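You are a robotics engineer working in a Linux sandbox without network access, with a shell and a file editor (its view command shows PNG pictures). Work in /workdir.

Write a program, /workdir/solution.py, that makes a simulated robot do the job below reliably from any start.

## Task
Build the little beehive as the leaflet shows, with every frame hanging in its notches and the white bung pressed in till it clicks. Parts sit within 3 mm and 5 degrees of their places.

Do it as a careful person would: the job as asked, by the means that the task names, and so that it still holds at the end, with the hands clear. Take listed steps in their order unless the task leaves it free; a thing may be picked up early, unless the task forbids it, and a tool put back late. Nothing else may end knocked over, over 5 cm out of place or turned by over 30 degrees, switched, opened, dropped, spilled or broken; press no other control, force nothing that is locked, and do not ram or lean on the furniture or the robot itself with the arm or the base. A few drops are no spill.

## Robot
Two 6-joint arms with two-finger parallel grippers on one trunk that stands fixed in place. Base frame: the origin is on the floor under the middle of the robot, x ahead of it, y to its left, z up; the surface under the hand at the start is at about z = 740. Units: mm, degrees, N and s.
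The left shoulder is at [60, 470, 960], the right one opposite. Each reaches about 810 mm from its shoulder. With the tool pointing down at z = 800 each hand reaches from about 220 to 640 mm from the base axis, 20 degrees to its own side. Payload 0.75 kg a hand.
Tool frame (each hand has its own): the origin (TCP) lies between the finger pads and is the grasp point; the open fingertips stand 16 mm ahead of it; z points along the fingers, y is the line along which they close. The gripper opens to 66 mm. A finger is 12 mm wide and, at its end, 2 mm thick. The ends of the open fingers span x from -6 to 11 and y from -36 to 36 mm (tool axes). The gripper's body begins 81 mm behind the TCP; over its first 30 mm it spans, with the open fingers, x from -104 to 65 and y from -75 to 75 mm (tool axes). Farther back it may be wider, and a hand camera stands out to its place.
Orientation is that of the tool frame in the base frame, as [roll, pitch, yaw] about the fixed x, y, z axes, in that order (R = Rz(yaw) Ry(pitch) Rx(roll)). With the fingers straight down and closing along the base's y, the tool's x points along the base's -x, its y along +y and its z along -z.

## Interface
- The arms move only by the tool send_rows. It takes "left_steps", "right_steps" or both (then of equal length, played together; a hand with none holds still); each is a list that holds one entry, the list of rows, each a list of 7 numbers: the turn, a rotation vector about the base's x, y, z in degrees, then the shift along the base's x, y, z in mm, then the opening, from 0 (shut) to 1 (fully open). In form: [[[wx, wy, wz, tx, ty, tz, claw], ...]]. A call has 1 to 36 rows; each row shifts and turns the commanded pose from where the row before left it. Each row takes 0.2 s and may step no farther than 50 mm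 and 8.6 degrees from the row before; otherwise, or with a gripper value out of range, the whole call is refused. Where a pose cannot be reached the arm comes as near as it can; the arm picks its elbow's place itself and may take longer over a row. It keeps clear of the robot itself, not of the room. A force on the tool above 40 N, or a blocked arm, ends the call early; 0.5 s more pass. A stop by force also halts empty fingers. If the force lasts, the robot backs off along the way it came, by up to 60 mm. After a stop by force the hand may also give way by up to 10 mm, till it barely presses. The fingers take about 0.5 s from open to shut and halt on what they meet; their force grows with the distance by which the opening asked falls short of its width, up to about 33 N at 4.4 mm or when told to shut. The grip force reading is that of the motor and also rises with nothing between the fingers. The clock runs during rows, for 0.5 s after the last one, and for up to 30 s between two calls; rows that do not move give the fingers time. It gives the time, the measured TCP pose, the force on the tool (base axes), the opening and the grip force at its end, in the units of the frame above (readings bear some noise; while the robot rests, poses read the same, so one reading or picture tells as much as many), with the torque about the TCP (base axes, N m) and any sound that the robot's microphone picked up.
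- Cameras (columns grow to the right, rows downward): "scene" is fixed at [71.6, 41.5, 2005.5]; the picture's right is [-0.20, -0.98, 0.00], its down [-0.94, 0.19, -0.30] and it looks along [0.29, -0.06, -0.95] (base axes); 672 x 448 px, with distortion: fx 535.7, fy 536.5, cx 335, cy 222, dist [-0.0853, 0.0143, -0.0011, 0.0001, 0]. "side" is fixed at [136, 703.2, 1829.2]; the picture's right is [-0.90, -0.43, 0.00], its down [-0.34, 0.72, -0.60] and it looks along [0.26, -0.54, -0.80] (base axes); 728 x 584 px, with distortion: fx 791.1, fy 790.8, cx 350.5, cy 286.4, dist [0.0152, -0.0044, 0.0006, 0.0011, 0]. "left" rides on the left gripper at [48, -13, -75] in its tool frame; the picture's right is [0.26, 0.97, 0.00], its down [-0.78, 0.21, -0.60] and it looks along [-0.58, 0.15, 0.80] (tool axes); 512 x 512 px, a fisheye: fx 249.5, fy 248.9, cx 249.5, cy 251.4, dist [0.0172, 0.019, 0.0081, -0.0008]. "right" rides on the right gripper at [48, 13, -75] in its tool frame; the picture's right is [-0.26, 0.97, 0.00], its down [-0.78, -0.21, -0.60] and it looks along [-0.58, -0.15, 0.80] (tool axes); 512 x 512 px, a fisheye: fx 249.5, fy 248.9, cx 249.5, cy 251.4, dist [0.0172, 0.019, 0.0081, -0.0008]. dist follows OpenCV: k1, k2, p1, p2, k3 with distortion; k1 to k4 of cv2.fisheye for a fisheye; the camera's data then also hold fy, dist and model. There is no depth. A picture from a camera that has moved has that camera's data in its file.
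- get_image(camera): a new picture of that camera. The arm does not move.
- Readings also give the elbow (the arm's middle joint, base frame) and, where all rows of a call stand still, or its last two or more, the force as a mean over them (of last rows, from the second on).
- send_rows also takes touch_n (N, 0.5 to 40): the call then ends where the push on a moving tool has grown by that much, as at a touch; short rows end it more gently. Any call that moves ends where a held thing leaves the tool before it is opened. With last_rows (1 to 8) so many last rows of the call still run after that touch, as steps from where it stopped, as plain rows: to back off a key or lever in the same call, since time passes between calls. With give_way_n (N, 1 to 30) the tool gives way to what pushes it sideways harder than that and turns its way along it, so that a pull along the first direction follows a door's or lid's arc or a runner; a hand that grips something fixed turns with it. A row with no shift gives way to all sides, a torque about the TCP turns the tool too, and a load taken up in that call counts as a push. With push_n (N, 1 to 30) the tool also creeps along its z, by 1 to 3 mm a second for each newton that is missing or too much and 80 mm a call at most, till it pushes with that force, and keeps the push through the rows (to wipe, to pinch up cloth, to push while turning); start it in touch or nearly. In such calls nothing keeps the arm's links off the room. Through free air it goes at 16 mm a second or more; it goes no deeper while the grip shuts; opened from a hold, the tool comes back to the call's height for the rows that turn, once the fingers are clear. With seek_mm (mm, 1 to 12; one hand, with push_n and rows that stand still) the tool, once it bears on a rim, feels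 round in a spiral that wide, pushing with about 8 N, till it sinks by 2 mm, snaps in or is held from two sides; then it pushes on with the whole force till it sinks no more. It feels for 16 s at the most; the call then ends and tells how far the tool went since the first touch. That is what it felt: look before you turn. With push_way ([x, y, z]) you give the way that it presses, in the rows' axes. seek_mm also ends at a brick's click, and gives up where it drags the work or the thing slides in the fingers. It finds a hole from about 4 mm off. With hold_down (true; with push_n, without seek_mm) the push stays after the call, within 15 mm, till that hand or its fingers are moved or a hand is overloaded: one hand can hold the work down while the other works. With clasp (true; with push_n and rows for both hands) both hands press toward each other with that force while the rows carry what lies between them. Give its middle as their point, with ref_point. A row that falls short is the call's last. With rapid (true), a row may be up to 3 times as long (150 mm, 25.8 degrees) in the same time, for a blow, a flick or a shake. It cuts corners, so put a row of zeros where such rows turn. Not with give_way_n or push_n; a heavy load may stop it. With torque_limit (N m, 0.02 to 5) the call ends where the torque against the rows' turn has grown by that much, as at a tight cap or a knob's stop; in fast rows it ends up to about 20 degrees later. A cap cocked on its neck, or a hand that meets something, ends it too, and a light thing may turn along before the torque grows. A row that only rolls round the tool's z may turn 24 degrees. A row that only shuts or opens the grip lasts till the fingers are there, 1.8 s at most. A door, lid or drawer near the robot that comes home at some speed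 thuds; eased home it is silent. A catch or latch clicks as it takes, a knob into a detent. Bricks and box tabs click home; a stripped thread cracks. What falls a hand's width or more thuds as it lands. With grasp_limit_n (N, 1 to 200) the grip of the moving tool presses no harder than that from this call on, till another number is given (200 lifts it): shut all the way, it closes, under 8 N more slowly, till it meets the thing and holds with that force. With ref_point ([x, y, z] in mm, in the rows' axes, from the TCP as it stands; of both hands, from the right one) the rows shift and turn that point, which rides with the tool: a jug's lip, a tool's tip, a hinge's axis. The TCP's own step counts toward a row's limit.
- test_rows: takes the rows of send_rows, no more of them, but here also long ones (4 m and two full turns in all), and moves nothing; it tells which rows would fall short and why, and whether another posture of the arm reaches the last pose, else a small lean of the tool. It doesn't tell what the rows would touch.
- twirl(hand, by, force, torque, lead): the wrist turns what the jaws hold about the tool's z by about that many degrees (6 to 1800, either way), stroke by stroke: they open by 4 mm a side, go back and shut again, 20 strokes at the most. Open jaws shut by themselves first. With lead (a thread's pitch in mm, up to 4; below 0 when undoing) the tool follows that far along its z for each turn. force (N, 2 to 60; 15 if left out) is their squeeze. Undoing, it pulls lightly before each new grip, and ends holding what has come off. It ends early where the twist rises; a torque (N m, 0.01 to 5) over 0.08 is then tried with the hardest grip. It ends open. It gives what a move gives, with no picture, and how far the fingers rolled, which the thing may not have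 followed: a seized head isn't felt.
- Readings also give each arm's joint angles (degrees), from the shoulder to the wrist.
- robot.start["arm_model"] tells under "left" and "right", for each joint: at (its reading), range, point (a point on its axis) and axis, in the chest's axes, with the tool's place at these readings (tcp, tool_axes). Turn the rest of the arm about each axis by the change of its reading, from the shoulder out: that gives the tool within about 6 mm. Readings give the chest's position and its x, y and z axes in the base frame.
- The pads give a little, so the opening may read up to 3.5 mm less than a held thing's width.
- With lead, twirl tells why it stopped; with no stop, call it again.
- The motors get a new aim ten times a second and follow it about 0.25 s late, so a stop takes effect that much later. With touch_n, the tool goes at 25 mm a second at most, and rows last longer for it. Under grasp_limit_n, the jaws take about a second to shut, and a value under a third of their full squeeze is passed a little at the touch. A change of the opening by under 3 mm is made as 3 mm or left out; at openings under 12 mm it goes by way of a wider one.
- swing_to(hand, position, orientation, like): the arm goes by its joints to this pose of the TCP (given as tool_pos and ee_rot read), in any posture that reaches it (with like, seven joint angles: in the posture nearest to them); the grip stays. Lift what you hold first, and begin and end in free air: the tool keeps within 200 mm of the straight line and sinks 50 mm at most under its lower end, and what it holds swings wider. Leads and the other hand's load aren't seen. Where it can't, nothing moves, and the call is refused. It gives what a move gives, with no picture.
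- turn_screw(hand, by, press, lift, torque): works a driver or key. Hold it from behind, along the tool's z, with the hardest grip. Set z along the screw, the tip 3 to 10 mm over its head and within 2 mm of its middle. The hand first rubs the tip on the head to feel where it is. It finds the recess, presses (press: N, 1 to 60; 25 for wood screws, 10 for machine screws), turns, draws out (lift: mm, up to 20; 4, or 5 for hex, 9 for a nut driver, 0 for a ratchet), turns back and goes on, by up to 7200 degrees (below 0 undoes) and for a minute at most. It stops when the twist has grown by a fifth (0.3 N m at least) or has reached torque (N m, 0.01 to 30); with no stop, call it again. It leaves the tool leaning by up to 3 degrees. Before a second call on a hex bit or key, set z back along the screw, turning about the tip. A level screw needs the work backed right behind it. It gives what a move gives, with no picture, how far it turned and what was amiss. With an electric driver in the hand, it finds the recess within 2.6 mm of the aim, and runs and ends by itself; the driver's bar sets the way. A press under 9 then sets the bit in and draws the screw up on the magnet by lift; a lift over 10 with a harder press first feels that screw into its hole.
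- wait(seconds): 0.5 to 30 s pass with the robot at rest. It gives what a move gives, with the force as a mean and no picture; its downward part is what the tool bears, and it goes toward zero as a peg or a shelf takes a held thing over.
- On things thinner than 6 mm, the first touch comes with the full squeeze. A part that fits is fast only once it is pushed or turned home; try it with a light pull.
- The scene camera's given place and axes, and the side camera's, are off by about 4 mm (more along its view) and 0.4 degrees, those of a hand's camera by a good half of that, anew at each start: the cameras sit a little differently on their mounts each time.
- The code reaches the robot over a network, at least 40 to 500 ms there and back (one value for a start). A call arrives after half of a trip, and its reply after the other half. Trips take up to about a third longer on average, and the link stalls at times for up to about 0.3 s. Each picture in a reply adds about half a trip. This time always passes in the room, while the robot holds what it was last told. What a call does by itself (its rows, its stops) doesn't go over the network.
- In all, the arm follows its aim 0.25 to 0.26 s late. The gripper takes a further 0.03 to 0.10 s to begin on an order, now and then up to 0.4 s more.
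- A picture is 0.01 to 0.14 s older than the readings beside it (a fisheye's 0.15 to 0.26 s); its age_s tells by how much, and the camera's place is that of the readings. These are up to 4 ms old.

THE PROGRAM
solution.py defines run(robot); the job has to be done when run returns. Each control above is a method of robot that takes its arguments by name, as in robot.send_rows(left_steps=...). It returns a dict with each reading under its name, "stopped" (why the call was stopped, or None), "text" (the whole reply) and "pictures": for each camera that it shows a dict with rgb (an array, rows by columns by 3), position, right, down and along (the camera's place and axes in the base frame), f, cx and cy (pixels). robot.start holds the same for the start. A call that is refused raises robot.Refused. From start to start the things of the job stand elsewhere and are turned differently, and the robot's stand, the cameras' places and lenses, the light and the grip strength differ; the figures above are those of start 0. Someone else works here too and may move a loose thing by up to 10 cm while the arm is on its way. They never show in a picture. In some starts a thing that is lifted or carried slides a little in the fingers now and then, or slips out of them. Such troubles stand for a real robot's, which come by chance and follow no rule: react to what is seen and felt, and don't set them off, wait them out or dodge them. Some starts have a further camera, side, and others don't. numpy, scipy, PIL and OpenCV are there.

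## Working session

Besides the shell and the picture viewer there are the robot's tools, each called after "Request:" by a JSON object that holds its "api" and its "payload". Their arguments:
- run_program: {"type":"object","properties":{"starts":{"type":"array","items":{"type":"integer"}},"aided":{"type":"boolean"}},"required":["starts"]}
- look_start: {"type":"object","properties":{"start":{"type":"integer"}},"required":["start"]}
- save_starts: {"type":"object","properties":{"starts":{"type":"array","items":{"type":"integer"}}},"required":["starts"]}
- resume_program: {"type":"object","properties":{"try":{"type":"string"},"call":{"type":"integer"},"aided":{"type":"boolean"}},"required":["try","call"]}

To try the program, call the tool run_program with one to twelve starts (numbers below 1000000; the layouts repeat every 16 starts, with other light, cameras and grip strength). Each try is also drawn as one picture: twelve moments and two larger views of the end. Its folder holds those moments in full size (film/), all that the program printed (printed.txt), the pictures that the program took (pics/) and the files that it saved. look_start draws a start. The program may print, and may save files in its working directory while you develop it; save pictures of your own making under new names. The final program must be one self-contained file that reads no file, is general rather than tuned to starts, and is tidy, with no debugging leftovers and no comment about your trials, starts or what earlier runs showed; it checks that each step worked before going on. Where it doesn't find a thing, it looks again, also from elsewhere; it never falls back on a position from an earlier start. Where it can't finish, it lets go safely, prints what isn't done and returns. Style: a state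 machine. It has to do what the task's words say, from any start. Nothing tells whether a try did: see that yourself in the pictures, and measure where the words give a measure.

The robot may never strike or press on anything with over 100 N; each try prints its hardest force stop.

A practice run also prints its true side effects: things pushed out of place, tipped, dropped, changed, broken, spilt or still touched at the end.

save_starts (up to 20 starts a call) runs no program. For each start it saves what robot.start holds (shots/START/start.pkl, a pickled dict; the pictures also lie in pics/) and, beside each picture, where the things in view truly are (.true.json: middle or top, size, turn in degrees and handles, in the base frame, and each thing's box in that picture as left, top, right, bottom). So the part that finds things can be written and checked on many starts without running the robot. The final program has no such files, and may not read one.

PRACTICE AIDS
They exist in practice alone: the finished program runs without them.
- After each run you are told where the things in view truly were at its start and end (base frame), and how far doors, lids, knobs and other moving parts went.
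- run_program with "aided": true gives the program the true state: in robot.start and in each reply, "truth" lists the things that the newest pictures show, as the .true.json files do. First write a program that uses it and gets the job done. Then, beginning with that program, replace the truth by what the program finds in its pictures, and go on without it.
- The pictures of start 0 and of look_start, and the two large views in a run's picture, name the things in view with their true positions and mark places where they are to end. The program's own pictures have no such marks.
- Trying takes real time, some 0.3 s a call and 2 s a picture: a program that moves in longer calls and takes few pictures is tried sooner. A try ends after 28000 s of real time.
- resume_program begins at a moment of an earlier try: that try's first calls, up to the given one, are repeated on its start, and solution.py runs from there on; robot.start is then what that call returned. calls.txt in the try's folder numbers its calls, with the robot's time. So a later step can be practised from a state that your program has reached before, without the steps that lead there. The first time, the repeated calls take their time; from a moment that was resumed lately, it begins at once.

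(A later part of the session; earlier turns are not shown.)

```bash
cd /workdir && cat src/d_*.py src/e_*.py
```

```text
# ---------------------------------------------------------------------------------------------------- pictures

COLOUR_LOW, COLOUR_STEP, COLOUR_BINS = np.array([3.1, -0.8, -1.2]), np.array([0.15, 0.03, 0.03]), (20, 70, 64)


def tones(logs):
    """Brightness, redness and blueness of logarithmic colours."""
    return logs @ np.array([[0, 1, 0], [1, -1, -1], [0, 0, 1]], np.float32)


def colour_bin(logs):
    cell = ((tones(logs) - COLOUR_LOW) / COLOUR_STEP + 0.5).astype(int)
    return np.ravel_multi_index(np.moveaxis(cell, -1, 0), COLOUR_BINS, mode='clip')


@functools.lru_cache(None)
def likeness():
    """How well each colour bin suits each material, from 0 to 1. Anything suits the background."""
    bins = np.indices(COLOUR_BINS).reshape(3, -1).T * COLOUR_STEP + COLOUR_LOW
    table = np.ones((BACKGROUND + 1, len(bins)), np.float32)
    for row, colours in zip(table, PALETTE.values()):
        shade, middle, lit = np.array(colours)
        ramp = np.vstack([np.linspace(*ends, 7) for ends in ((0.4 * shade, shade), (shade, middle), (middle, lit), (lit, 1.3 * lit))])
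        usual = np.r_[np.geomspace(0.02, 0.3, 7), np.ones(14), np.geomspace(0.3, 0.02, 7)]
        row[:] = np.max([weight * np.exp(-0.5 * (((bins - tone) / (0.16, 0.055, 0.055)) ** 2).sum(1))
                         for weight, tone in zip(usual, tones(np.log(ramp + 25)))], 0)
    return table


class Camera(Frame):
    """A camera's true place, and the tint in which it shows the table."""
    tint, checked = None, False


class Picture:
    """One picture with its lens, balanced on the table's colour, and with the robot's own dark shape masked."""

    def __init__(self, shot, camera):
        self.camera = camera
        self.focal = np.array([shot['f'], shot.get('fy', shot['f'])], float)
        self.centre = np.array([shot['cx'], shot['cy']], float)
        self.fisheye = shot.get('model') == 'fisheye'
        self.distortion = np.array(shot.get('dist', (0,) * 5), float)
        rgb = cv2.GaussianBlur(np.float32(shot['rgb']), (0, 0), 0.6)
        self.size = np.array(rgb.shape[1::-1])
        rgb *= self.balance(rgb)
        self.logs = np.log(rgb + 25)
        soft = cv2.GaussianBlur(rgb, (0, 0), 1.0)
        dark = np.uint8((soft.max(2) < 85) & (np.ptp(soft, axis=2) < 16))
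        _, label, stats, _ = cv2.connectedComponentsWithStats(cv2.morphologyEx(dark, cv2.MORPH_OPEN, np.ones((3, 3))))
        self.hidden = cv2.dilate(np.uint8((stats[:, cv2.CC_STAT_AREA] > 2000)[label] & (label > 0)), np.ones((9, 9)))

    @staticmethod
    def given_pose(shot):
        axes = np.c_[shot['right'], shot['down'], shot['along']]
        return pose(shot['position'], turn_of(axes))

    def balance(self, rgb):
        """Gains that give the commonest wood colour the table's value."""
        table = np.array(PALETTE['table'][1], np.float32)
        sample = tones(np.log(rgb[::4, ::4].reshape(-1, 3) + 1))
        sample = sample[sample[:, 0] > np.log(70)]
        if self.camera.tint is None:
            count, red, blue = np.histogram2d(*sample[:, 1:].T, bins=50, range=((0, 0.5), (-0.65, -0.15)))
            i, j = np.unravel_index(ndimage.gaussian_filter(count, 2, mode='constant').argmax(), count.shape)
            self.camera.tint = np.array([red[i], blue[j]]) + 0.005
        wood = sample[norm(sample[:, 1:] - self.camera.tint, axis=1) < 0.04, 0]
        level = np.median(wood) if len(wood) > 100 else np.log(table[1])
        return np.float32(table / np.exp(level + np.insert(self.camera.tint, 1, 0)))

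    def project(self, points):
        """Pixels of points that are given in the camera's axes."""
        k = self.distortion
        if self.fisheye:
            off = np.hypot(points[..., 0], points[..., 1]) + 1e-9
            angle = np.arctan2(off, points[..., 2])
            flat = points[..., :2] * (angle * np.polyval([*k[3::-1], 1], angle ** 2) / off)[..., None]
        else:
            x, y = np.moveaxis(np.clip(points[..., :2] / np.maximum(points[..., 2:], 1), -1.3, 1.3), -1, 0)
            r2 = x * x + y * y
            gain = 1 + r2 * (k[0] + r2 * (k[1] + r2 * k[4])) + 2 * (k[2] * y + k[3] * x)
            flat = np.stack([x * gain + k[3] * r2, y * gain + k[2] * r2], -1)
        return flat * self.focal + self.centre

    def hide(self, corners):
        hull = cv2.convexHull(np.int32(np.rint(self.project(corners))))
        cv2.fillConvexPoly(self.hidden, hull, 1)
        cv2.polylines(self.hidden, [hull], True, 1, 4)

    def rays(self, pixels):
        flat = ((np.asarray(pixels, float) - self.centre) / self.focal).reshape(-1, 1, 2)
        flat = (cv2.fisheye if self.fisheye else cv2).undistortPoints(flat, np.eye(3), self.distortion)[:, 0]
        return unit(np.c_[flat, np.ones(len(flat))])

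    def shows(self, points):
        """Which of these points (camera axes) fall in the picture and beside the robot."""
        pixels = self.project(points)
        column, row = np.clip(pixels, 0, self.size - 1).astype(int).T
        inside = ((pixels > 4) & (pixels < self.size - 5)).all(1) & (unit(points)[:, 2] > 0.35)
        return inside & (self.hidden[row, column] == 0)


# ---------------------------------------------------------------------------------------------------- edge matching

class Edges:
    """Sample points on the edges that a picture should show, and the evidence for them along their normals."""

    def __init__(self, picture, poses, body, points, tangents, sides):
        self.picture, self.body, self.sides = picture, body, sides
        self.pixel = picture.project(points)
        self.along = unit(picture.project(points + 0.1 * tangents) - self.pixel)
        self.normal = self.along[:, ::-1] * (-1, 1)
        slope = np.stack([((picture.project(points + 0.01 * e) - self.pixel) * self.normal).sum(1) * 100
                          for e in np.eye(3)], 1)
        self.share = np.where(sides[0] != sides[1], 1.0, 0.35)
        self.weight = self.share / (1 + (0.3 * norm(slope, axis=1)) ** 2)
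        self.shift = np.zeros((len(body), 6 * len(poses)))      # pixels per small motion of each body
        motion = np.c_[slope, np.radians(np.cross(points, slope))]
        for i, T in enumerate(poses):
            self.shift[body == i, 6 * i:6 * i + 6] = motion[body == i] @ adjoint(T)

    @classmethod
    def of(cls, picture, bodies):
        view = placed(bodies, inverse(picture.camera.pose))
        samples = []
        for i, (shape, T) in enumerate(view):
            points, tangents = apply(T, shape.edge), shape.tangent @ T[:3, :3].T
            spacing = shape.EDGE_STEP * picture.focal[0] * norm(np.cross(points, tangents), axis=1) / (points ** 2).sum(1)
            keep = np.flatnonzero(shape.rank < spacing / (4 if picture.fisheye else 2.5))
            keep = keep[picture.shows(points[keep])]
            samples.append((np.full(len(keep), i), points[keep], tangents[keep]))
        body, points, tangents = map(np.concatenate, zip(*samples))
        rays = unit(points)
        aside = np.cross(rays, tangents)
        seen = (cast(rays, view)[0] > norm(points, axis=1) - 0.8) & (norm(aside, axis=1) > 0.15)
        body, points, tangents, rays, aside = (v[seen] for v in (body, points, tangents, rays, unit(aside)))
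        hits = [cast(unit(rays + side / picture.focal[0] * aside), view)[1:] for side in (-1.2, 1.2)]
        owner, material, face = np.array(hits).transpose(1, 0, 2)
        keep = ((material[0] != material[1]) | (face[0] != face[1])) & (owner == body).any(0)
        return cls(picture, [T for _, T in view], body[keep], points[keep], tangents[keep], material[:, keep])

    def scan(self, reach, masked=True):
        """Measures, every half pixel up to reach on both sides, the contrast and how like the edge it looks."""
        steps = np.arange(-reach - 2, reach + 2.01, 0.5)
        line = self.pixel[:, None] + steps[:, None] * self.normal[:, None]
        logs = sum(cv2.remap(self.picture.logs, np.float32(line + off * self.along[:, None]), None, cv2.INTER_CUBIC,
                             borderMode=cv2.BORDER_REPLICATE) for off in (-1.3, 0, 1.3)) / 3
        change = (logs[:, 6:-2] - logs[:, 2:-6]) / 2
        self.steps = steps[4:-4]
        self.contrast = np.sqrt(change.mean(2) ** 2 + 6 * change.var(2))
        bins = colour_bin(logs)
        suits = likeness()[self.sides[0][:, None], bins[:, :-8]] * likeness()[self.sides[1][:, None], bins[:, 8:]]
        self.evidence = self.contrast ** 2 / (self.contrast ** 2 + 0.045 ** 2) * (0.15 + 0.85 * suits ** 0.2)
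        if masked:
            self.evidence *= cv2.remap(self.picture.hidden, np.float32(line[:, 4:-4]), None, cv2.INTER_NEAREST) == 0

    def search(self, rows, start, modes, rng):
        """The mix of modes (pixels per sample, unit prior) that lays these samples best on the evidence."""
        spread = np.sqrt((modes ** 2).sum(1).mean())
        if spread < 1.2:
            return np.zeros(modes.shape[1])
        every = slice(None, None, len(rows) // 500 + 1)
        rows, start, modes = rows[every], start[every], modes[every]
        evidence = self.evidence[rows] - ndimage.uniform_filter1d(self.evidence[rows], 41, 1)
        mean, scatter = np.zeros(modes.shape[1]), 1.5 * np.eye(modes.shape[1])
        for blur in np.geomspace(np.clip(spread, 2, 6), 1.5, 6):
            mixes = rng.multivariate_normal(mean, scatter, 600, check_valid='ignore')
            index = np.clip((mixes @ modes.T + start - self.steps[0]) * 2 + 0.5, 0, len(self.steps) - 1).astype(int)
            score = ndimage.gaussian_filter1d(evidence, blur, 1)[np.arange(len(rows)), index] @ self.share[rows]
            best = mixes[np.argsort(0.003 * (mixes ** 2).sum(1) - score / (self.share[rows].sum() + 10))[:25]]
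            mean, scatter = best.mean(0), 1.2 * np.cov(best.T)
        return best[0]

    def nearest(self, expected, width):
        """For each sample the offset of the likeliest contrast peak near the expected one, and its evidence."""
        c = self.contrast
        peak = (c[:, 1:-1] > c[:, :-2]) & (c[:, 1:-1] >= c[:, 2:])
        worth = peak * self.evidence[:, 1:-1]
        pull = np.exp(-0.5 * ((self.steps[1:-1] - expected[:, None]) / width) ** 2)
        i, j = np.arange(len(c)), (worth * c[:, 1:-1] ** 0.3 * pull).argmax(1)
        before, top, after = c[i, j], c[i, j + 1], c[i, j + 2]
        return self.steps[j + 1] + 0.25 * np.clip((after - before) / (2 * top - before - after + 1e-9), -1, 1), worth[i, j]

    def fit(self, prior, motion, origin, widths):
        """Robust fit of the bodies' motions. Gives them, their information, and each body's samples and match."""
        count = len(prior) // 6
        expected = np.bincount(self.body, self.share, count)
        trusted = np.ones(count)
        for width in widths:
            offset, worth = self.nearest(self.shift @ (motion - origin), width)
            offset += self.shift @ origin
            for _ in range(3):
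                weight = trusted[self.body] * self.weight * worth / (1 + (2 * (offset - self.shift @ motion) / width) ** 2) ** 2
                information = self.shift.T @ (self.shift * weight[:, None])
                motion = np.linalg.solve(np.eye(len(prior)) + prior @ information, prior @ self.shift.T @ (weight * offset))
            agrees = np.minimum(2 * worth, 1) * self.share * (abs(offset - self.shift @ motion) * np.sqrt(self.weight / self.share) < 1)
            match = np.bincount(self.body, agrees, count) / np.maximum(expected, 1)
            trusted = (match > GOOD_MATCH) & (expected >= 8)
        return motion, information, expected * (expected >= 8), match * (expected >= 8)


GOOD_MATCH = 0.45
MODEL_ERROR, RANGE_ERROR = (0.12, 0.12, 0.12, 0.08, 0.08, 0.08), 0.003
FINGER_OUTLINE = (((-13.7, 36.6, -15), (-1.5, 32.9, 15.8)), ((-1.5, 32.9, 15.8), (8.4, 33.1, 15.7)),
                  ((7.9, 37.1, 15), (12.5, 46.8, -8)))


def root_of(covariance):
    values, vectors = np.linalg.eigh(covariance)
    return vectors * np.sqrt(np.maximum(values, 1e-10))


class Sighting:
    """Brings the belief in line with one picture of some frames."""

    def __init__(self, picture, frames):
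        self.picture, self.frames, self.belief = picture, frames, picture.camera.belief
        self.eye = picture.camera.motion()
        self.rows = np.vstack([adjoint(inverse(f.pose)) @ (f.motion() - self.eye) for f in frames])
        self.gain = self.belief.covariance @ self.rows.T
        ranges = [np.r_[RANGE_ERROR * (inverse(f.pose) @ picture.camera.pose)[:3, 3], 0, 0, 0] for f in frames]
        self.prior = self.rows @ self.gain + linalg.block_diag(*(np.diag(MODEL_ERROR) ** 2 + np.outer(r, r) for r in ranges))
        self.applied = np.zeros(len(self.gain))

    def adopt(self, motion, information=None):
        change = self.gain @ np.linalg.solve(self.prior, motion)
        self.belief.correct(change - self.applied)
        self.applied = change
        if information is not None:
            learnt = np.linalg.solve(np.eye(len(motion)) + information @ self.prior, information)
            P = self.belief.covariance - self.gain @ learnt @ self.gain.T
            self.belief.covariance = (P + P.T) / 2

    def rough_motion(self, edges, rng):
        """Searches first for the camera's error, which all bodies share, then for each body's own."""
        P = self.belief.covariance
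        eye = adjoint(inverse(self.picture.camera.pose)) @ self.eye
        shared = np.linalg.solve(root_of(eye @ P @ eye.T), eye @ self.gain).T
        own = self.prior - shared @ shared.T
        motion = shared @ edges.search(np.arange(len(edges.body)), np.zeros(len(edges.body)), edges.shift @ shared, rng)
        for i in np.flatnonzero(np.bincount(edges.body) > 12):
            rows, part = np.flatnonzero(edges.body == i), slice(6 * i, 6 * i + 6)
            modes = root_of(own[part, part])
            motion[part] += modes @ edges.search(rows, edges.shift[rows] @ motion, edges.shift[rows, part] @ modes, rng)
        return motion

    def match_bodies(self, rng):
        for body in self.frames:
            body.shown = body.match = 0
        edges = Edges.of(self.picture, self.frames)
        if len(edges.body) < 12:
            return
        spread = np.sqrt(np.percentile((edges.shift @ self.prior * edges.shift).sum(1), 98))
        edges.scan(int(np.clip(3 * spread + 4, 8, 45)))
        motion = self.rough_motion(edges, rng)
        motion = edges.fit(self.prior, motion, 0 * motion, (3, 2))[0]
        self.adopt(motion)
        edges = Edges.of(self.picture, self.frames)
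        if len(edges.body) < 12:
            return self.adopt(0 * motion)
        edges.scan(5)
        motion, information, *counts = edges.fit(self.prior, motion, self.rows @ self.applied, (2, 1.5, 1.5))
        self.adopt(motion, information)
        for body, shown, match in zip(self.frames, *counts):
            body.shown, body.match = shown, match

    def match_fingers(self, rng):
        """Finds how a hand's camera sits, from the outline of the fully open fingers."""
        T = inverse(self.picture.camera.local)
        lines = np.array([np.array(line)[::side] * (1, side, 1) for side in (1, -1) for line in FINGER_OUTLINE])
        points = np.linspace(lines[:, 0], lines[:, 1], 12)[2:-2].reshape(-1, 3)
        tangents = np.tile(unit(lines[:, 1] - lines[:, 0]), (8, 1))
        sides = np.repeat([[BACKGROUND], [MATERIALS.index('robot')]], len(points), 1)
        edges = Edges(self.picture, [T], np.zeros(len(points), int), apply(T, points), tangents @ T[:3, :3].T, sides)
        edges.scan(25, masked=False)
        modes = root_of(self.prior)
        motion = modes @ edges.search(np.arange(len(points)), np.zeros(len(points)), edges.shift @ modes, rng)
        motion, information, _, (match,) = edges.fit(self.prior, motion, 0 * motion, (3, 2))
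        if match > 0.7:
            self.adopt(motion, information / 4)
        return match > 0.7


# ---------------------------------------------------------------------------------------------------- finding things

WORK_AREA = np.array([(120, -700), (1000, 600)])
WHOLE_AREA = np.c_[WORK_AREA[[0, 1, 1, 0], 0], WORK_AREA[[0, 0, 1, 1], 1]]


class Template:
    """Points with their materials on a thing, and just outside its outline, as seen from each of many sides."""
    INSIDE, OUTSIDE, GRID = 140, 90, 80

    def __init__(self, parts, rng):
        corners = np.vstack([apply(T, shape.corners) for shape, T in parts])
        self.middle, self.radius = (corners.min(0) + corners.max(0)) / 2, norm(np.ptp(corners, axis=0)) / 2
        up, around = np.linspace(0.995, 0.35, 36), np.arange(36) * 2.4
        self.sides = np.c_[np.sqrt(1 - up * up) * np.cos(around), np.sqrt(1 - up * up) * np.sin(around), up]
        self.points, self.material = map(np.array, zip(*(self.view(parts, side, rng) for side in self.sides)))

    def view(self, parts, side, rng):
        eye, right = self.middle + 1000 * side, unit(np.cross(side, (0, 0, 1)))
        ticks, cell = np.linspace(-self.radius - 12, self.radius + 12, self.GRID, retstep=True)
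        rays = unit(ticks[:, None, None] * right + ticks[:, None] * np.cross(side, right) - 1000 * side).reshape(-1, 3)
        depth, body, material, _ = cast(rays, [(shape, pose(-eye) @ T) for shape, T in parts])
        gap, (row, column) = ndimage.distance_transform_edt(body.reshape(self.GRID, -1) < 0, cell, return_indices=True)
        chance = (body >= 0) * (np.bincount(material, body >= 0)[material] + 10) ** -0.85     # rare colours tell most
        chance[np.isin(material, [MATERIALS.index('lime'), MATERIALS.index('pine')])] /= 3
        chosen = np.r_[rng.choice(len(rays), self.INSIDE, p=chance / chance.sum()),
                       np.resize(rng.permutation(np.flatnonzero((gap > 4) & (gap < 13))), self.OUTSIDE)]
        source = (row * self.GRID + column).ravel()[chosen]
        return np.float32(eye + rays[chosen] * depth[source, None]), material[source]


def table_spots(picture, rays, height=TABLE_Z):
    eye = picture.camera.pose
    rays = rays @ eye[:3, :3].T
    return eye[:2, 3] + rays[:, :2] * (height - eye[2, 3]) / np.minimum(rays[:, 2:], -0.05)


def table_outline(picture):
    """The convex outline of the wood that a picture shows in front of the robot."""
    wood = np.uint8(likeness()[MATERIALS.index('table'), colour_bin(picture.logs)] > 0.3)
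    label = cv2.connectedComponents(cv2.morphologyEx(wood, cv2.MORPH_OPEN, np.ones((9, 9))))[1]
    row, column = np.nonzero(label)
    spots, label = table_spots(picture, picture.rays(np.c_[column, row])), label[row, column]
    near = np.isin(label, label[norm(spots - WORK_AREA.mean(0), axis=1) < 400])
    return cv2.convexHull(np.float32(spots[near & margin_in(WHOLE_AREA, spots, 0)]))[:, 0]


def margin_in(hull, spots, margin):
    """Which spots lie so far inside a convex outline."""
    inward = unit(np.roll(hull, -1, 0) - hull)[:, ::-1] * (-1, 1)
    return (spots @ inward.T - (hull * inward).sum(1)).min(1) > margin


class Finder:
    """Searches a whole picture for a thing that rests on the table, by its colours and outline."""

    def __init__(self, picture, table, rng):
        self.picture, self.table, self.rng = picture, table, rng
        self.bins = colour_bin(picture.logs)
        self.pixels = np.indices(self.bins.shape)[::-1, ::2, ::2].reshape(2, -1).T
        self.rays = picture.rays(self.pixels)
        self.open = picture.hidden == 0
        over_table = margin_in(table, table_spots(picture, self.rays), 0)
        count = np.bincount(self.bins[::2, ::2].ravel(), over_table + 0.01, np.prod(COLOUR_BINS)).reshape(COLOUR_BINS)
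        common = ndimage.gaussian_filter(count / count.sum(), (1, 1.8, 1.8)).ravel()
        telling = likeness() / likeness().sum(1, keepdims=True) / (common + 2e-5)
        bare = likeness()[MATERIALS.index('table')] ** 0.3
        self.odds = np.minimum(np.log(telling + 0.25 + (1 - bare) * likeness() ** 0.15), 2)
        self.odds[BACKGROUND] = 2 * bare - 1

    def leave_out(self, bodies):
        """Pixels that these bodies account for count neither for nor against another."""
        covered = np.zeros(self.bins.shape, np.uint8)
        column, row = self.pixels[cast(self.rays, placed(bodies, inverse(self.picture.camera.pose)))[1] >= 0].T
        covered[row, column] = 1
        self.open &= cv2.dilate(covered, np.ones((4, 4))) == 0

    def score(self, template, guesses):
        """How well the picture bears out guesses (x, y, yaw) of the template's middle."""
        eye = self.picture.camera.pose
        turns = Rotation.from_euler('z', guesses[:, 2:], degrees=True).as_matrix()
        offset = np.c_[guesses[:, :2], np.full(len(guesses), template.middle[2])] - eye[:3, 3]
        side = (np.einsum('nij,ni->nj', turns, offset) @ template.sides.T).argmin(1)
        points = (template.points[side] - template.middle) @ (eye[:3, :3].T @ turns).transpose(0, 2, 1)
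        pixels = np.rint(self.picture.project(points + (offset @ eye[:3, :3])[:, None])).astype(int)
        inside = np.clip(pixels, 0, self.picture.size - 1)
        row, column = inside[..., 1], inside[..., 0]
        bins, counts = self.bins[row, column], self.open[row, column] & (inside == pixels).all(2)
        own, table = self.odds[template.material[side], bins] * counts, self.odds[BACKGROUND, bins] * counts
        return own[:, :template.INSIDE].mean(1) + (0.7 * table - 0.5 * np.maximum(own, 0))[:, template.INSIDE:].mean(1)

    def guesses(self, template, count, spot, within, turn):
        """Places that put some point of the thing on a pixel of that point's colour."""
        spots = table_spots(self.picture, self.rays, template.middle[2])
        column, row = self.pixels.T
        usable = self.open[row, column] & margin_in(self.table, spots, -20)
        usable &= norm(spots - spot, axis=1) < within + template.radius
        points, materials = template.points[:, :template.INSIDE], template.material[:, :template.INSIDE]
        kinds = np.setdiff1d(materials, BACKGROUND)
        found = [np.zeros((0, 3))]
        for material in kinds:
            chance = usable * np.maximum(self.odds[material, self.bins[row, column]], 0) ** 4
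            if chance.any():
                rays = self.rng.choice(self.rays, count // len(kinds), p=chance / chance.sum())
                point = self.rng.choice(points[materials == material], len(rays))
                yaw = self.rng.uniform(-turn, turn, (len(rays), 1))
                lever = Rotation.from_euler('z', yaw, degrees=True).apply(template.middle - point)
                found.append(np.c_[table_spots(self.picture, rays, point[:, 2:]) + lever[:, :2], yaw])
        found = np.vstack(found)
        return found[margin_in(self.table, found[:, :2], 5) & (norm(found[:, :2] - spot, axis=1) < within)]

    def climb(self, template, guesses, count, steps):
        """Improves the best few of some guesses that differ from each other."""
        guesses = guesses[np.argsort(-self.score(template, guesses))]
        scale, peaks = np.array([1, 1, np.degrees(1 / template.radius)]), []
        while len(guesses) and len(peaks) < count:
            best, off = guesses[:1], guesses - guesses[0]
            guesses = guesses[(norm(off[:, :2], axis=1) > 20) | (abs(wrap(off[:, 2])) > 40 * scale[2])]
            for step in steps:
                near = np.vstack([best, self.rng.choice(best, 60) + self.rng.normal(0, step, (60, 3)) * scale])
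                best = near[np.argsort(-self.score(template, near))[:5]]
            peaks.append(best[0])
        return np.array(peaks)

    def find(self, parts, spot, within, turn):
        """Scores and shifts over the table that fit these (shape, pose) pairs to the picture."""
        template = Template(parts, self.rng)
        guesses = self.guesses(template, 5000, spot, within, turn)
        if not len(guesses):
            return []
        guesses = self.climb(template, self.climb(template, guesses, 25, (20, 12, 7)), 5, (10, 6, 4, 2.5, 1.5))
        scores = self.score(template, guesses)
        return [(score, at(x, y, 0, yaw) @ at(*-template.middle[:2]))
                for score, (x, y, yaw) in zip(scores, guesses) if score > max(0.3, scores.max() - 0.6)]
```

```bash
cd /workdir && cat src/h_*.py src/i_*.py
```

```text
# ---------------------------------------------------------------------------------------------------- planning

HIVE_MIDDLE = at(x=-20)


def outline(shape, T):
    return cv2.convexHull(np.float32(apply(T, shape.corners)[:, :2]))[:, 0]


class TableMap:
    """How far each spot lies from some (shape, pose) pairs, and from just beyond the table's edge."""
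    CELL = 2.0

    def __init__(self, obstacles, table):
        free = np.zeros(np.int32(np.ptp(WORK_AREA, axis=0) / self.CELL)[::-1], np.uint8)
        cv2.fillConvexPoly(free, self.cells(table), 1)
        free = cv2.dilate(free, np.ones((11, 11)))
        for shape, T in obstacles:
            cv2.fillConvexPoly(free, self.cells(outline(shape, T)), 0)
        self.distance = (ndimage.distance_transform_edt(free) - ndimage.distance_transform_edt(1 - free)) * self.CELL

    def cells(self, spots):
        return np.int32(np.rint((np.clip(spots, WORK_AREA[0], WORK_AREA[1] - self.CELL) - WORK_AREA[0]) / self.CELL))

    def room(self, stands, half):
        """The clearance of a rectangle with these half sizes at each stand (x, y, yaw)."""
        grid = np.array(list(itertools.product(*(np.linspace(-h, h, int(h / 8) + 2) for h in half))))
        grid = grid[(abs(grid) == half).any(1) | (np.arange(len(grid)) % 3 == 0)]
        cos, sin = np.cos(np.radians(stands[:, 2])), np.sin(np.radians(stands[:, 2]))
        least = np.inf
        for x, y in grid:
            i, j = self.cells(stands[:, :2] + np.c_[cos * x - sin * y, sin * x + cos * y]).T
            least = np.minimum(least, self.distance[j, i])
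        return least


class HiveRoutes:
    """All stands (x, y, yaw) of the hive's middle on a grid, and the cost of sliding it between them."""
    AXES = (np.arange(310, 721, 10.0), np.arange(-330, 201, 10.0), np.arange(-180, 180, 7.5))
    HALF = (139, 74)
    SHIFT_COST = 1.5

    def __init__(self, table, start):
        axes = [axis + value - axis[abs(axis - value).argmin()] for axis, value in zip(self.AXES, start)]
        stands = np.stack(np.meshgrid(*axes, indexing='ij'), -1)
        room = table.room(stands.reshape(-1, 3), self.HALF).reshape(stands.shape[:3])
        free = room >= min(5, table.room(start[None], self.HALF)[0] - 1)
        self.stands, self.toll = stands[free], 1 + np.maximum(0, 16 - room[free]) ** 2 / 30
        self.here = norm(self.stands - start, axis=1).argmin()
        number = np.pad(np.where(free, np.cumsum(free).reshape(free.shape) - 1, -1), ((1, 1), (1, 1), (0, 0)),
                        constant_values=-1)
        joins = []
        for step in list(itertools.product((-1, 0, 1), repeat=3))[:13]:
            other = np.roll(number, step, (0, 1, 2))
            a, b = number[(number >= 0) & (other >= 0)], other[(number >= 0) & (other >= 0)]
            joins.append((norm(np.multiply(step, (0.04, 0.04, 0.1))) * (self.toll[a] + self.toll[b]) / 2, a, b))
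        cost, a, b = map(np.concatenate, zip(*joins))
        count = len(self.stands)
        self.graph = sparse.csr_matrix((np.r_[cost, cost], (np.r_[a, b], np.r_[b, a])), (count, count + 1))

    def cheapest(self, costs):
        """The least total of steps that have these costs by stand, and the route that leads to each step."""
        ahead, count, choices = 0, len(self.stands), []
        for number, cost in reversed(list(enumerate(costs))):
            staying = ahead + np.minimum(cost, OUT_OF_REACH) + 0.01
            graph = sparse.vstack([self.graph * (1 + 0.04 * number), sparse.csr_matrix(np.r_[staying, 0])])
            moving, toward = csgraph.dijkstra(graph, indices=count, return_predecessors=True)
            ahead = np.minimum(staying, moving[:count] + self.SHIFT_COST)
            choices.insert(0, (ahead < staying, toward))
        path, routes = [self.here], []
        for moves, toward in choices:
            path = path[-1:]
            while moves[path[0]] and toward[path[-1]] != count:
                path.append(toward[path[-1]])
            routes.append(np.c_[self.stands[path, :2], np.unwrap(self.stands[path, 2], period=360)])
        return ahead[self.here], routes

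    def plan(self, steps):
        """The cheapest routes, leaving out stands at which the hand would meet something."""
        costs = [step.cost(self.stands) for step in steps]
        for _ in range(12):
            total, routes = self.cheapest(costs)
            extras = [min(step.best(hive_at(route[-1]))[0], OUT_OF_REACH) - cost[self.near(route[-1]).argmin()]
                      for step, route, cost in zip(steps, routes, costs)]
            if max(extras) < 2:
                break
            for extra, route, cost in zip(extras, routes, costs):
                cost += (extra >= 2) * extra * (self.near(route[-1]) < 25)
        return total + sum(extra for extra in extras if extra >= 2), routes

    def near(self, stand):
        return np.hypot(norm(self.stands[:, :2] - stand[:2], axis=1), 2 * wrap(self.stands[:, 2] - stand[2]))


def stand_of(T):
    return np.r_[(T @ HIVE_MIDDLE)[:2, 3], yaw_of(T)]


def hive_at(stand):
    return at(*stand[:2], TABLE_Z, stand[2]) @ inverse(HIVE_MIDDLE)


OUT_OF_REACH = 50.0
Way = collections.namedtuple('Way', 'arm grip lean place slide cost')


class Reach:
    """What the best of some ways into a seat costs an arm, by the hive's distance and turn from its shoulder."""
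    DISTANCES, TURNS = np.arange(380, 860, 10), np.arange(-180, 181, 5)
    HIVES = np.array([hive_at((d, 0, t)) for d, t in itertools.product(DISTANCES, TURNS)])

    def __init__(self, arm, seat, ways):
        self.arm, self.ways = arm, ways
        self.tools = np.array([[at(z=z) @ way.place @ way.grip.tool for z in (way.slide, seat.above)] for way in ways])
        best = np.full(len(self.HIVES), OUT_OF_REACH)
        for way, tools in zip(ways, np.round(at(z=-SHOULDER[arm.side][2]) @ self.tools, 6) + 0):
            best = np.minimum(best, way.cost + self.efforts(tools.tobytes()))
        self.table = best.reshape(len(self.DISTANCES), -1)

    @staticmethod
    @functools.lru_cache(None)
    def efforts(tools):
        return np.float16(effort(joints_for(Reach.HIVES @ np.frombuffer(tools).reshape(2, 1, 4, 4))).max(0))

    def cost(self, stands, margin=6):
        x, y = (stands[:, :2] - self.arm.shoulder.pose[:2, 3]).T
        turn = wrap(stands[:, 2] - np.degrees(np.arctan2(y, x)))
        cells = [(np.hypot(x, y) + margin - self.DISTANCES[0]) / 10, (turn - self.TURNS[0]) / 5]
        return ndimage.map_coordinates(self.table, cells, order=1, cval=OUT_OF_REACH)

    def priced(self, hive):
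        return [(way.cost + cost, way) for way, cost in zip(self.ways, effort(self.arm.posture(hive @ self.tools)).max(1))]


class Step:
    """A part, its seat, and the ways in which the arms can take it there past some obstacles."""

    def __init__(self, arms, seat, part, obstacles, failures):
        self.seat, self.part, self.obstacles = seat, part, obstacles
        picks = [picks_of(arm, part, obstacles) for arm in arms]
        self.too_far = not any(grip in pick for pick in picks for grip, *_ in ways_into(seat))
        if self.too_far:        # it will be drawn nearer first
            nearest = min(arms, key=lambda arm: apart(arm.shoulder.pose, part.pose)[0])
            picks = [dict.fromkeys(grips_of(part.kind) if arm is nearest else [], (0, 0)) for arm in arms]
        ways = [[Way(arm, grip, pick[grip][1], place, slide, cost + pick[grip][0] + failures[arm, grip])
                 for grip, place, slide, cost in ways_into(seat) if grip in pick] for arm, pick in zip(arms, picks)]
        self.reaches = [Reach(arm, seat, own) for arm, own in zip(arms, ways) if own]

    def cost(self, stands):
        return np.min([reach.cost(stands) for reach in self.reaches], 0)

    def best(self, hive):
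        """The cheapest way that is free with the hive at this pose, and its cost."""
        built = [(shape, hive @ T) for shape, T in self.seat.hive]
        for cost, way in sorted((priced for reach in self.reaches for priced in reach.priced(hive)), key=lambda p: p[0]):
            if (cost < np.inf and way.grip.room(hive @ at(z=way.slide) @ way.place, self.obstacles, 8) > 5
                    and (self.too_far or self.part.root.kind == 'floor' or way.grip.room(self.part.pose, built, 24) > 5
                         and way.grip.room(at(z=HOVER) @ self.part.pose, built, FULL_OPENING) > 5)):
                return cost, way
        return np.inf, None


# ---------------------------------------------------------------------------------------------------- the workbench

# Things that stand on the table, the plainest to see first, with the parts that they hold at the outset.
STANDS = {
    'leaflet': [], 'roof': [],
    'rack': [('side wall', at(0, 0, 8)), ('side wall', at(0, 52, 8)), ('end wall', at(68, -52, 8)),
             ('entrance wall', at(-68, -52, 8))],
    'cradle': [('frame', at(x, 0, 110.3)) for x in (44, 0, -44, -88)] + [('excluder', at(88, 0, 110.3))],
    'crown board': [], 'feeder': [], 'floor': [], 'block': [('gate', at(-27.5, 0, 4))], 'bung': [],
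}
ON_TABLE = np.array([1, 1, 0.03, 0.02, 0.02, 0.7])
IN_STAND = (0.7, 0.7, 0.3, 1.0, 0.5, 0.4)
IN_SEAT = (0.6, 0.6, 0.3, 0.4, 0.4, 0.4)


def rest_pose(kind):
    return at(z=TABLE_Z + 2) @ turned(y=-60) if kind == 'leaflet' else at(z=TABLE_Z)


class Bench:
    """The robot, what it believes about the table, and its ways of looking and of getting about."""

    def __init__(self, robot):
        self.robot, self.belief, self.rng = robot, Belief(), np.random.default_rng(0)
        self.arms = [Arm(robot, self.belief, side) for side in SHOULDER]
        self.fixed_cameras = [name for name in ('scene', 'side') if name in robot.start['pictures']]
        self.cameras = {arm.side: arm.camera for arm in self.arms}
        for name in self.fixed_cameras:
            given = Picture.given_pose(robot.start['pictures'][name])
            self.cameras[name] = Camera(self.belief, None, given, (4, 4, 7, 0.35, 0.35, 0.35))
        self.bodies = []
        for kind, parts in STANDS.items():
            stand = Body(self.belief, kind)
            self.bodies += [stand] + [Body(self.belief, part, stand, T, IN_STAND) for part, T in parts]
        self.hive = self.body('floor')
        self.table = table_outline(Picture(robot.start['pictures']['scene'], self.cameras['scene']))
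        self.doubtful, self.hole_votes = [], 0

    def body(self, kind):
        return next(body for body in self.bodies if body.kind == kind)

    def other(self, arm):
        return self.arms[arm is self.arms[0]]

    def nearest_arm(self, spot):
        return min(self.arms, key=lambda arm: norm(arm.shoulder.pose[:3, 3] - spot))

    def roots(self):
        return [body for body in self.bodies if body.parent is None]

    def group(self, root):
        return [body for body in self.bodies if body.rides_on(root)]

    def besides(self, *roots):
        return [body for body in self.bodies if body.found and not any(map(body.rides_on, roots))]

    def obstacles(self, *roots):
        return placed(self.besides(*roots)) + [(shape_of('table'), np.eye(4))]

    # ------------------------------------------------------------------------------------------------ looking

    def picture(self, name):
        shot = self.robot.get_image(camera=name)['pictures'][name]
        for arm in self.arms:
            if arm.side == name:
                arm.read(Picture.given_pose(shot) @ inverse(CAMERA_MOUNT[name]))
        return self.mask_hands(Picture(shot, self.cameras[name]))

    def mask_hands(self, picture):
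        for arm in self.arms:
            if arm.camera is picture.camera:
                for side, cuts in itertools.product((-1, 1), zip(FINGER_CUTS[2:], FINGER_CUTS[3:])):
                    corners = [(x, side * (arm.width / 2 + y), z) for z, *spans in cuts for x in spans[:2] for y in spans[2:]]
                    picture.hide(apply(inverse(arm.camera.local), corners))
        return picture

    def match(self, picture):
        dev_snap(self, 'm')  # DEV
        Sighting(picture, self.besides()).match_bodies(self.rng)
        self.orient_crown(picture)
        dev_match(self, picture)  # DEV

    def orient_crown(self, picture):
        """The crown board's ends look alike but for the hole, so each picture votes on where that is."""
        crown, eye = self.body('crown board'), inverse(picture.camera.pose)
        if crown.parent or crown.match < GOOD_MATCH:
            return
        patch = np.array(list(itertools.product(np.arange(-14, 15, 2) + HOLE_X, range(-14, 15, 2), [5.8])))
        points = apply(eye @ crown.pose, np.vstack([patch, patch * (-1, 1, 1)]))
        if picture.shows(points).all() and (cast(unit(points), placed(self.besides(crown), eye))[0] > norm(points, axis=1)).all():
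            logs = cv2.remap(picture.logs, np.float32(picture.project(points).reshape(2, -1, 2)), None, cv2.INTER_LINEAR)
            with_hole, without = norm(tones(logs).std(1) * (1, 3, 3), axis=1)
            self.hole_votes += np.log(with_hole / without) * picture.focal[0] / norm(points[0])
            if self.hole_votes < 0:
                crown.put(None, crown.local @ turned(z=180), 4 * ON_TABLE)
            self.hole_votes = 0.8 * abs(self.hole_votes)

    def look(self, arm):
        picture = self.picture(arm.side)
        if not arm.camera.checked and arm.width > FULL_OPENING - 0.5:
            arm.camera.checked = Sighting(picture, [arm.tool]).match_fingers(self.rng)
        self.match(picture)
        return picture

    def agreement(self, root):
        """What part of the edges of a thing, and of all that it holds, the last picture confirmed."""
        group = self.group(root)
        return sum(body.match * body.shown for body in group) / max(sum(body.shown for body in group), 1)

    def find(self, picture, roots, within=np.inf):
        """Searches a picture for things that stand on the table, and gives those that it found."""
        finder, found = Finder(picture, self.table, self.rng), []
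        finder.leave_out(self.besides(*roots))
        for root in roots:
            rest, group, saved, trials = rest_pose(root.kind), self.group(root), self.belief.save(), []
            turn = 30 if root.kind == 'leaflet' else 180        # a leaflet faces its reader
            results = finder.find(placed(group, rest @ inverse(root.pose)), root.pose[:2, 3], within, turn)
            results = dev_find(root, results)  # DEV
            for score, shift in results:
                root.put(None, shift @ rest, 4 * ON_TABLE)
                root.loosen(np.r_[np.ptp(root.shape.bounds, axis=0)[:2] / 25, 0, 0, 0, 0])
                Sighting(picture, group).match_bodies(self.rng)
                trials.append((score + 3 * self.agreement(root), root.local))
                self.belief.restore(saved)
            worth, place = max(trials, key=lambda trial: trial[0], default=(0, None))
            if worth > 1.8:
                root.put(None, place, 4 * ON_TABLE)
                finder.leave_out(group)
                found.append(root)
                for body in group:
                    body.found = True
        self.match(picture)
        return found

    def locate(self, root):
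        """Looks for a thing from ever more places, till a hand's camera has confirmed it."""
        def confirmed():
            arm = self.nearest_arm(root.pose[:3, 3])
            picture = self.inspect(arm, apply(root.pose, root.shape.bounds.mean(0)))
            return self.agreement(root) > GOOD_MATCH or self.find(picture, [root], 150) and self.agreement(root) > GOOD_MATCH

        if root.found and confirmed():
            return
        for name in self.fixed_cameras:
            for arm in self.arms:
                self.park(arm)
            if self.find(self.picture(name), [root]) and confirmed():
                return
        for y, x in itertools.product((0, 250, -250, -500), (380, 600)):
            spot = np.array([x, y, TABLE_Z + 100])
            if self.find(self.inspect(self.nearest_arm(spot), spot), [root]) and confirmed():
                return
        raise Lost(f'the {root.kind} is nowhere to be seen')

    def confirm(self, arm, body):
        """Makes sure, from where the hand is, that a thing is still in its place."""
        before = body.pose
        body.root.loosen(2 * ON_TABLE)
        picture = self.look(arm)
        if self.agreement(body.root) < GOOD_MATCH:
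            if not self.find(picture, [body.root], 150) or self.agreement(body.root) < GOOD_MATCH:
                self.doubtful.append(body.root)
                raise Setback(f'the {body.kind} is not where it was')
        distance, angle = apart(before, body.pose)
        if distance > 12 or angle > 6 and body.kind != 'bung':
            raise Setback(f'the {body.kind} has moved')

    def view_of(self, arm, spot, keep_from=(), side=None):
        """A tool pose from which the arm's camera sees a spot well, if it can from a side (a level direction)."""
        toward = spot[:2] - arm.shoulder.pose[:2, 3]
        bearing = np.degrees(np.arctan2(toward[1], toward[0]))
        views = []
        for swing, tilt, distance in itertools.product(range(-75, 76, 15), (15, 30, 42, 54), range(150, 420, 30)):
            T = at(yaw=bearing + swing) @ turned(y=180 - tilt)
            T[:3, 3] = spot - apply(T, CAMERA_MOUNT[arm.side][:3, 3] + distance * unit(np.array([-0.2, 0, 1])))
            askew = 0 if side is None else 1 + unit(T[:2, 2]) @ side[:2]
            views.append((distance / 100 + abs(tilt - 45) / 40 + askew + 0.5 * effort(arm.posture(T)), T))
        hands = [(shape_of('hand'), T) for T in (self.other(arm).tool.pose, *keep_from)]
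        things = placed(self.besides(arm.tool))
        for cost, T in sorted(views, key=lambda view: view[0]):
            points = apply(T, hand_skin(FULL_OPENING))
            if cost < np.inf and clearance(points, things, 40) >= 40 and clearance(points, hands, 55) >= 55:
                return T
        raise Setback(f'the {arm.side} hand finds no place to look from')

    # ------------------------------------------------------------------------------------------------ getting about

    def route(self, arm, goal, start=None):
        """Postures that lift the hand and its load, cross over everything and come down on the goal; else None."""
        start = arm.tool.pose if start is None else start
        points = hand_skin(round(max(arm.opening, arm.width)))[::2]
        if arm.load:
            points = np.vstack([points, apply(arm.load.local, skin(arm.load.kind, 20))])
        things, hand = placed(self.besides(arm.tool)), [(shape_of('hand'), self.other(arm).tool.pose)]
        for height in (30, 135, 165, 205, 250):
            A, B = (arm.within_reach(at(z=max(0, TABLE_Z + height - apply(T, points)[:, 2].min())) @ T) for T in (start, goal))
            for crossing in arm.crossings(A, B):
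                path = np.vstack([arm.line(A, start=start, spacing=35), crossing, arm.line(goal, start=B, spacing=30)])
                if (strain(path).max() < max(1.15, strain(path[0]) + 0.1) and abs(np.diff(path, axis=0)).max() < 25
                        and all(clearance(apply(arm.pose_at(q), points), things, 18) >= 18 for q in crossing)
                        and all(clearance(apply(arm.pose_at(q), points), hand, 30) >= 30 for q in path)):
                    return path
        return None

    def travel(self, arm, goal):
        path = self.route(arm, goal)
        if path is None and not self.other(arm).load and not self.is_parked(self.other(arm)):
            self.park(self.other(arm))
            path = self.route(arm, goal)
        if path is None:
            raise Setback(f'the {arm.side} hand finds no free way')
        arm.follow(path)

    def is_parked(self, arm):
        return abs(arm.joints.reading - arm.parked).max() < 6

    def park(self, arm):
        if not self.is_parked(arm):
            path = self.route(arm, arm.pose_at(arm.parked))
            if path is None:
                raise Setback(f'the {arm.side} hand finds no free way out')
            arm.follow(path)

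    def inspect(self, arm, spot, **options):
        view = self.view_of(arm, spot, **options)
        arm.opening = FULL_OPENING
        self.travel(arm, view)
        return self.look(arm)
```

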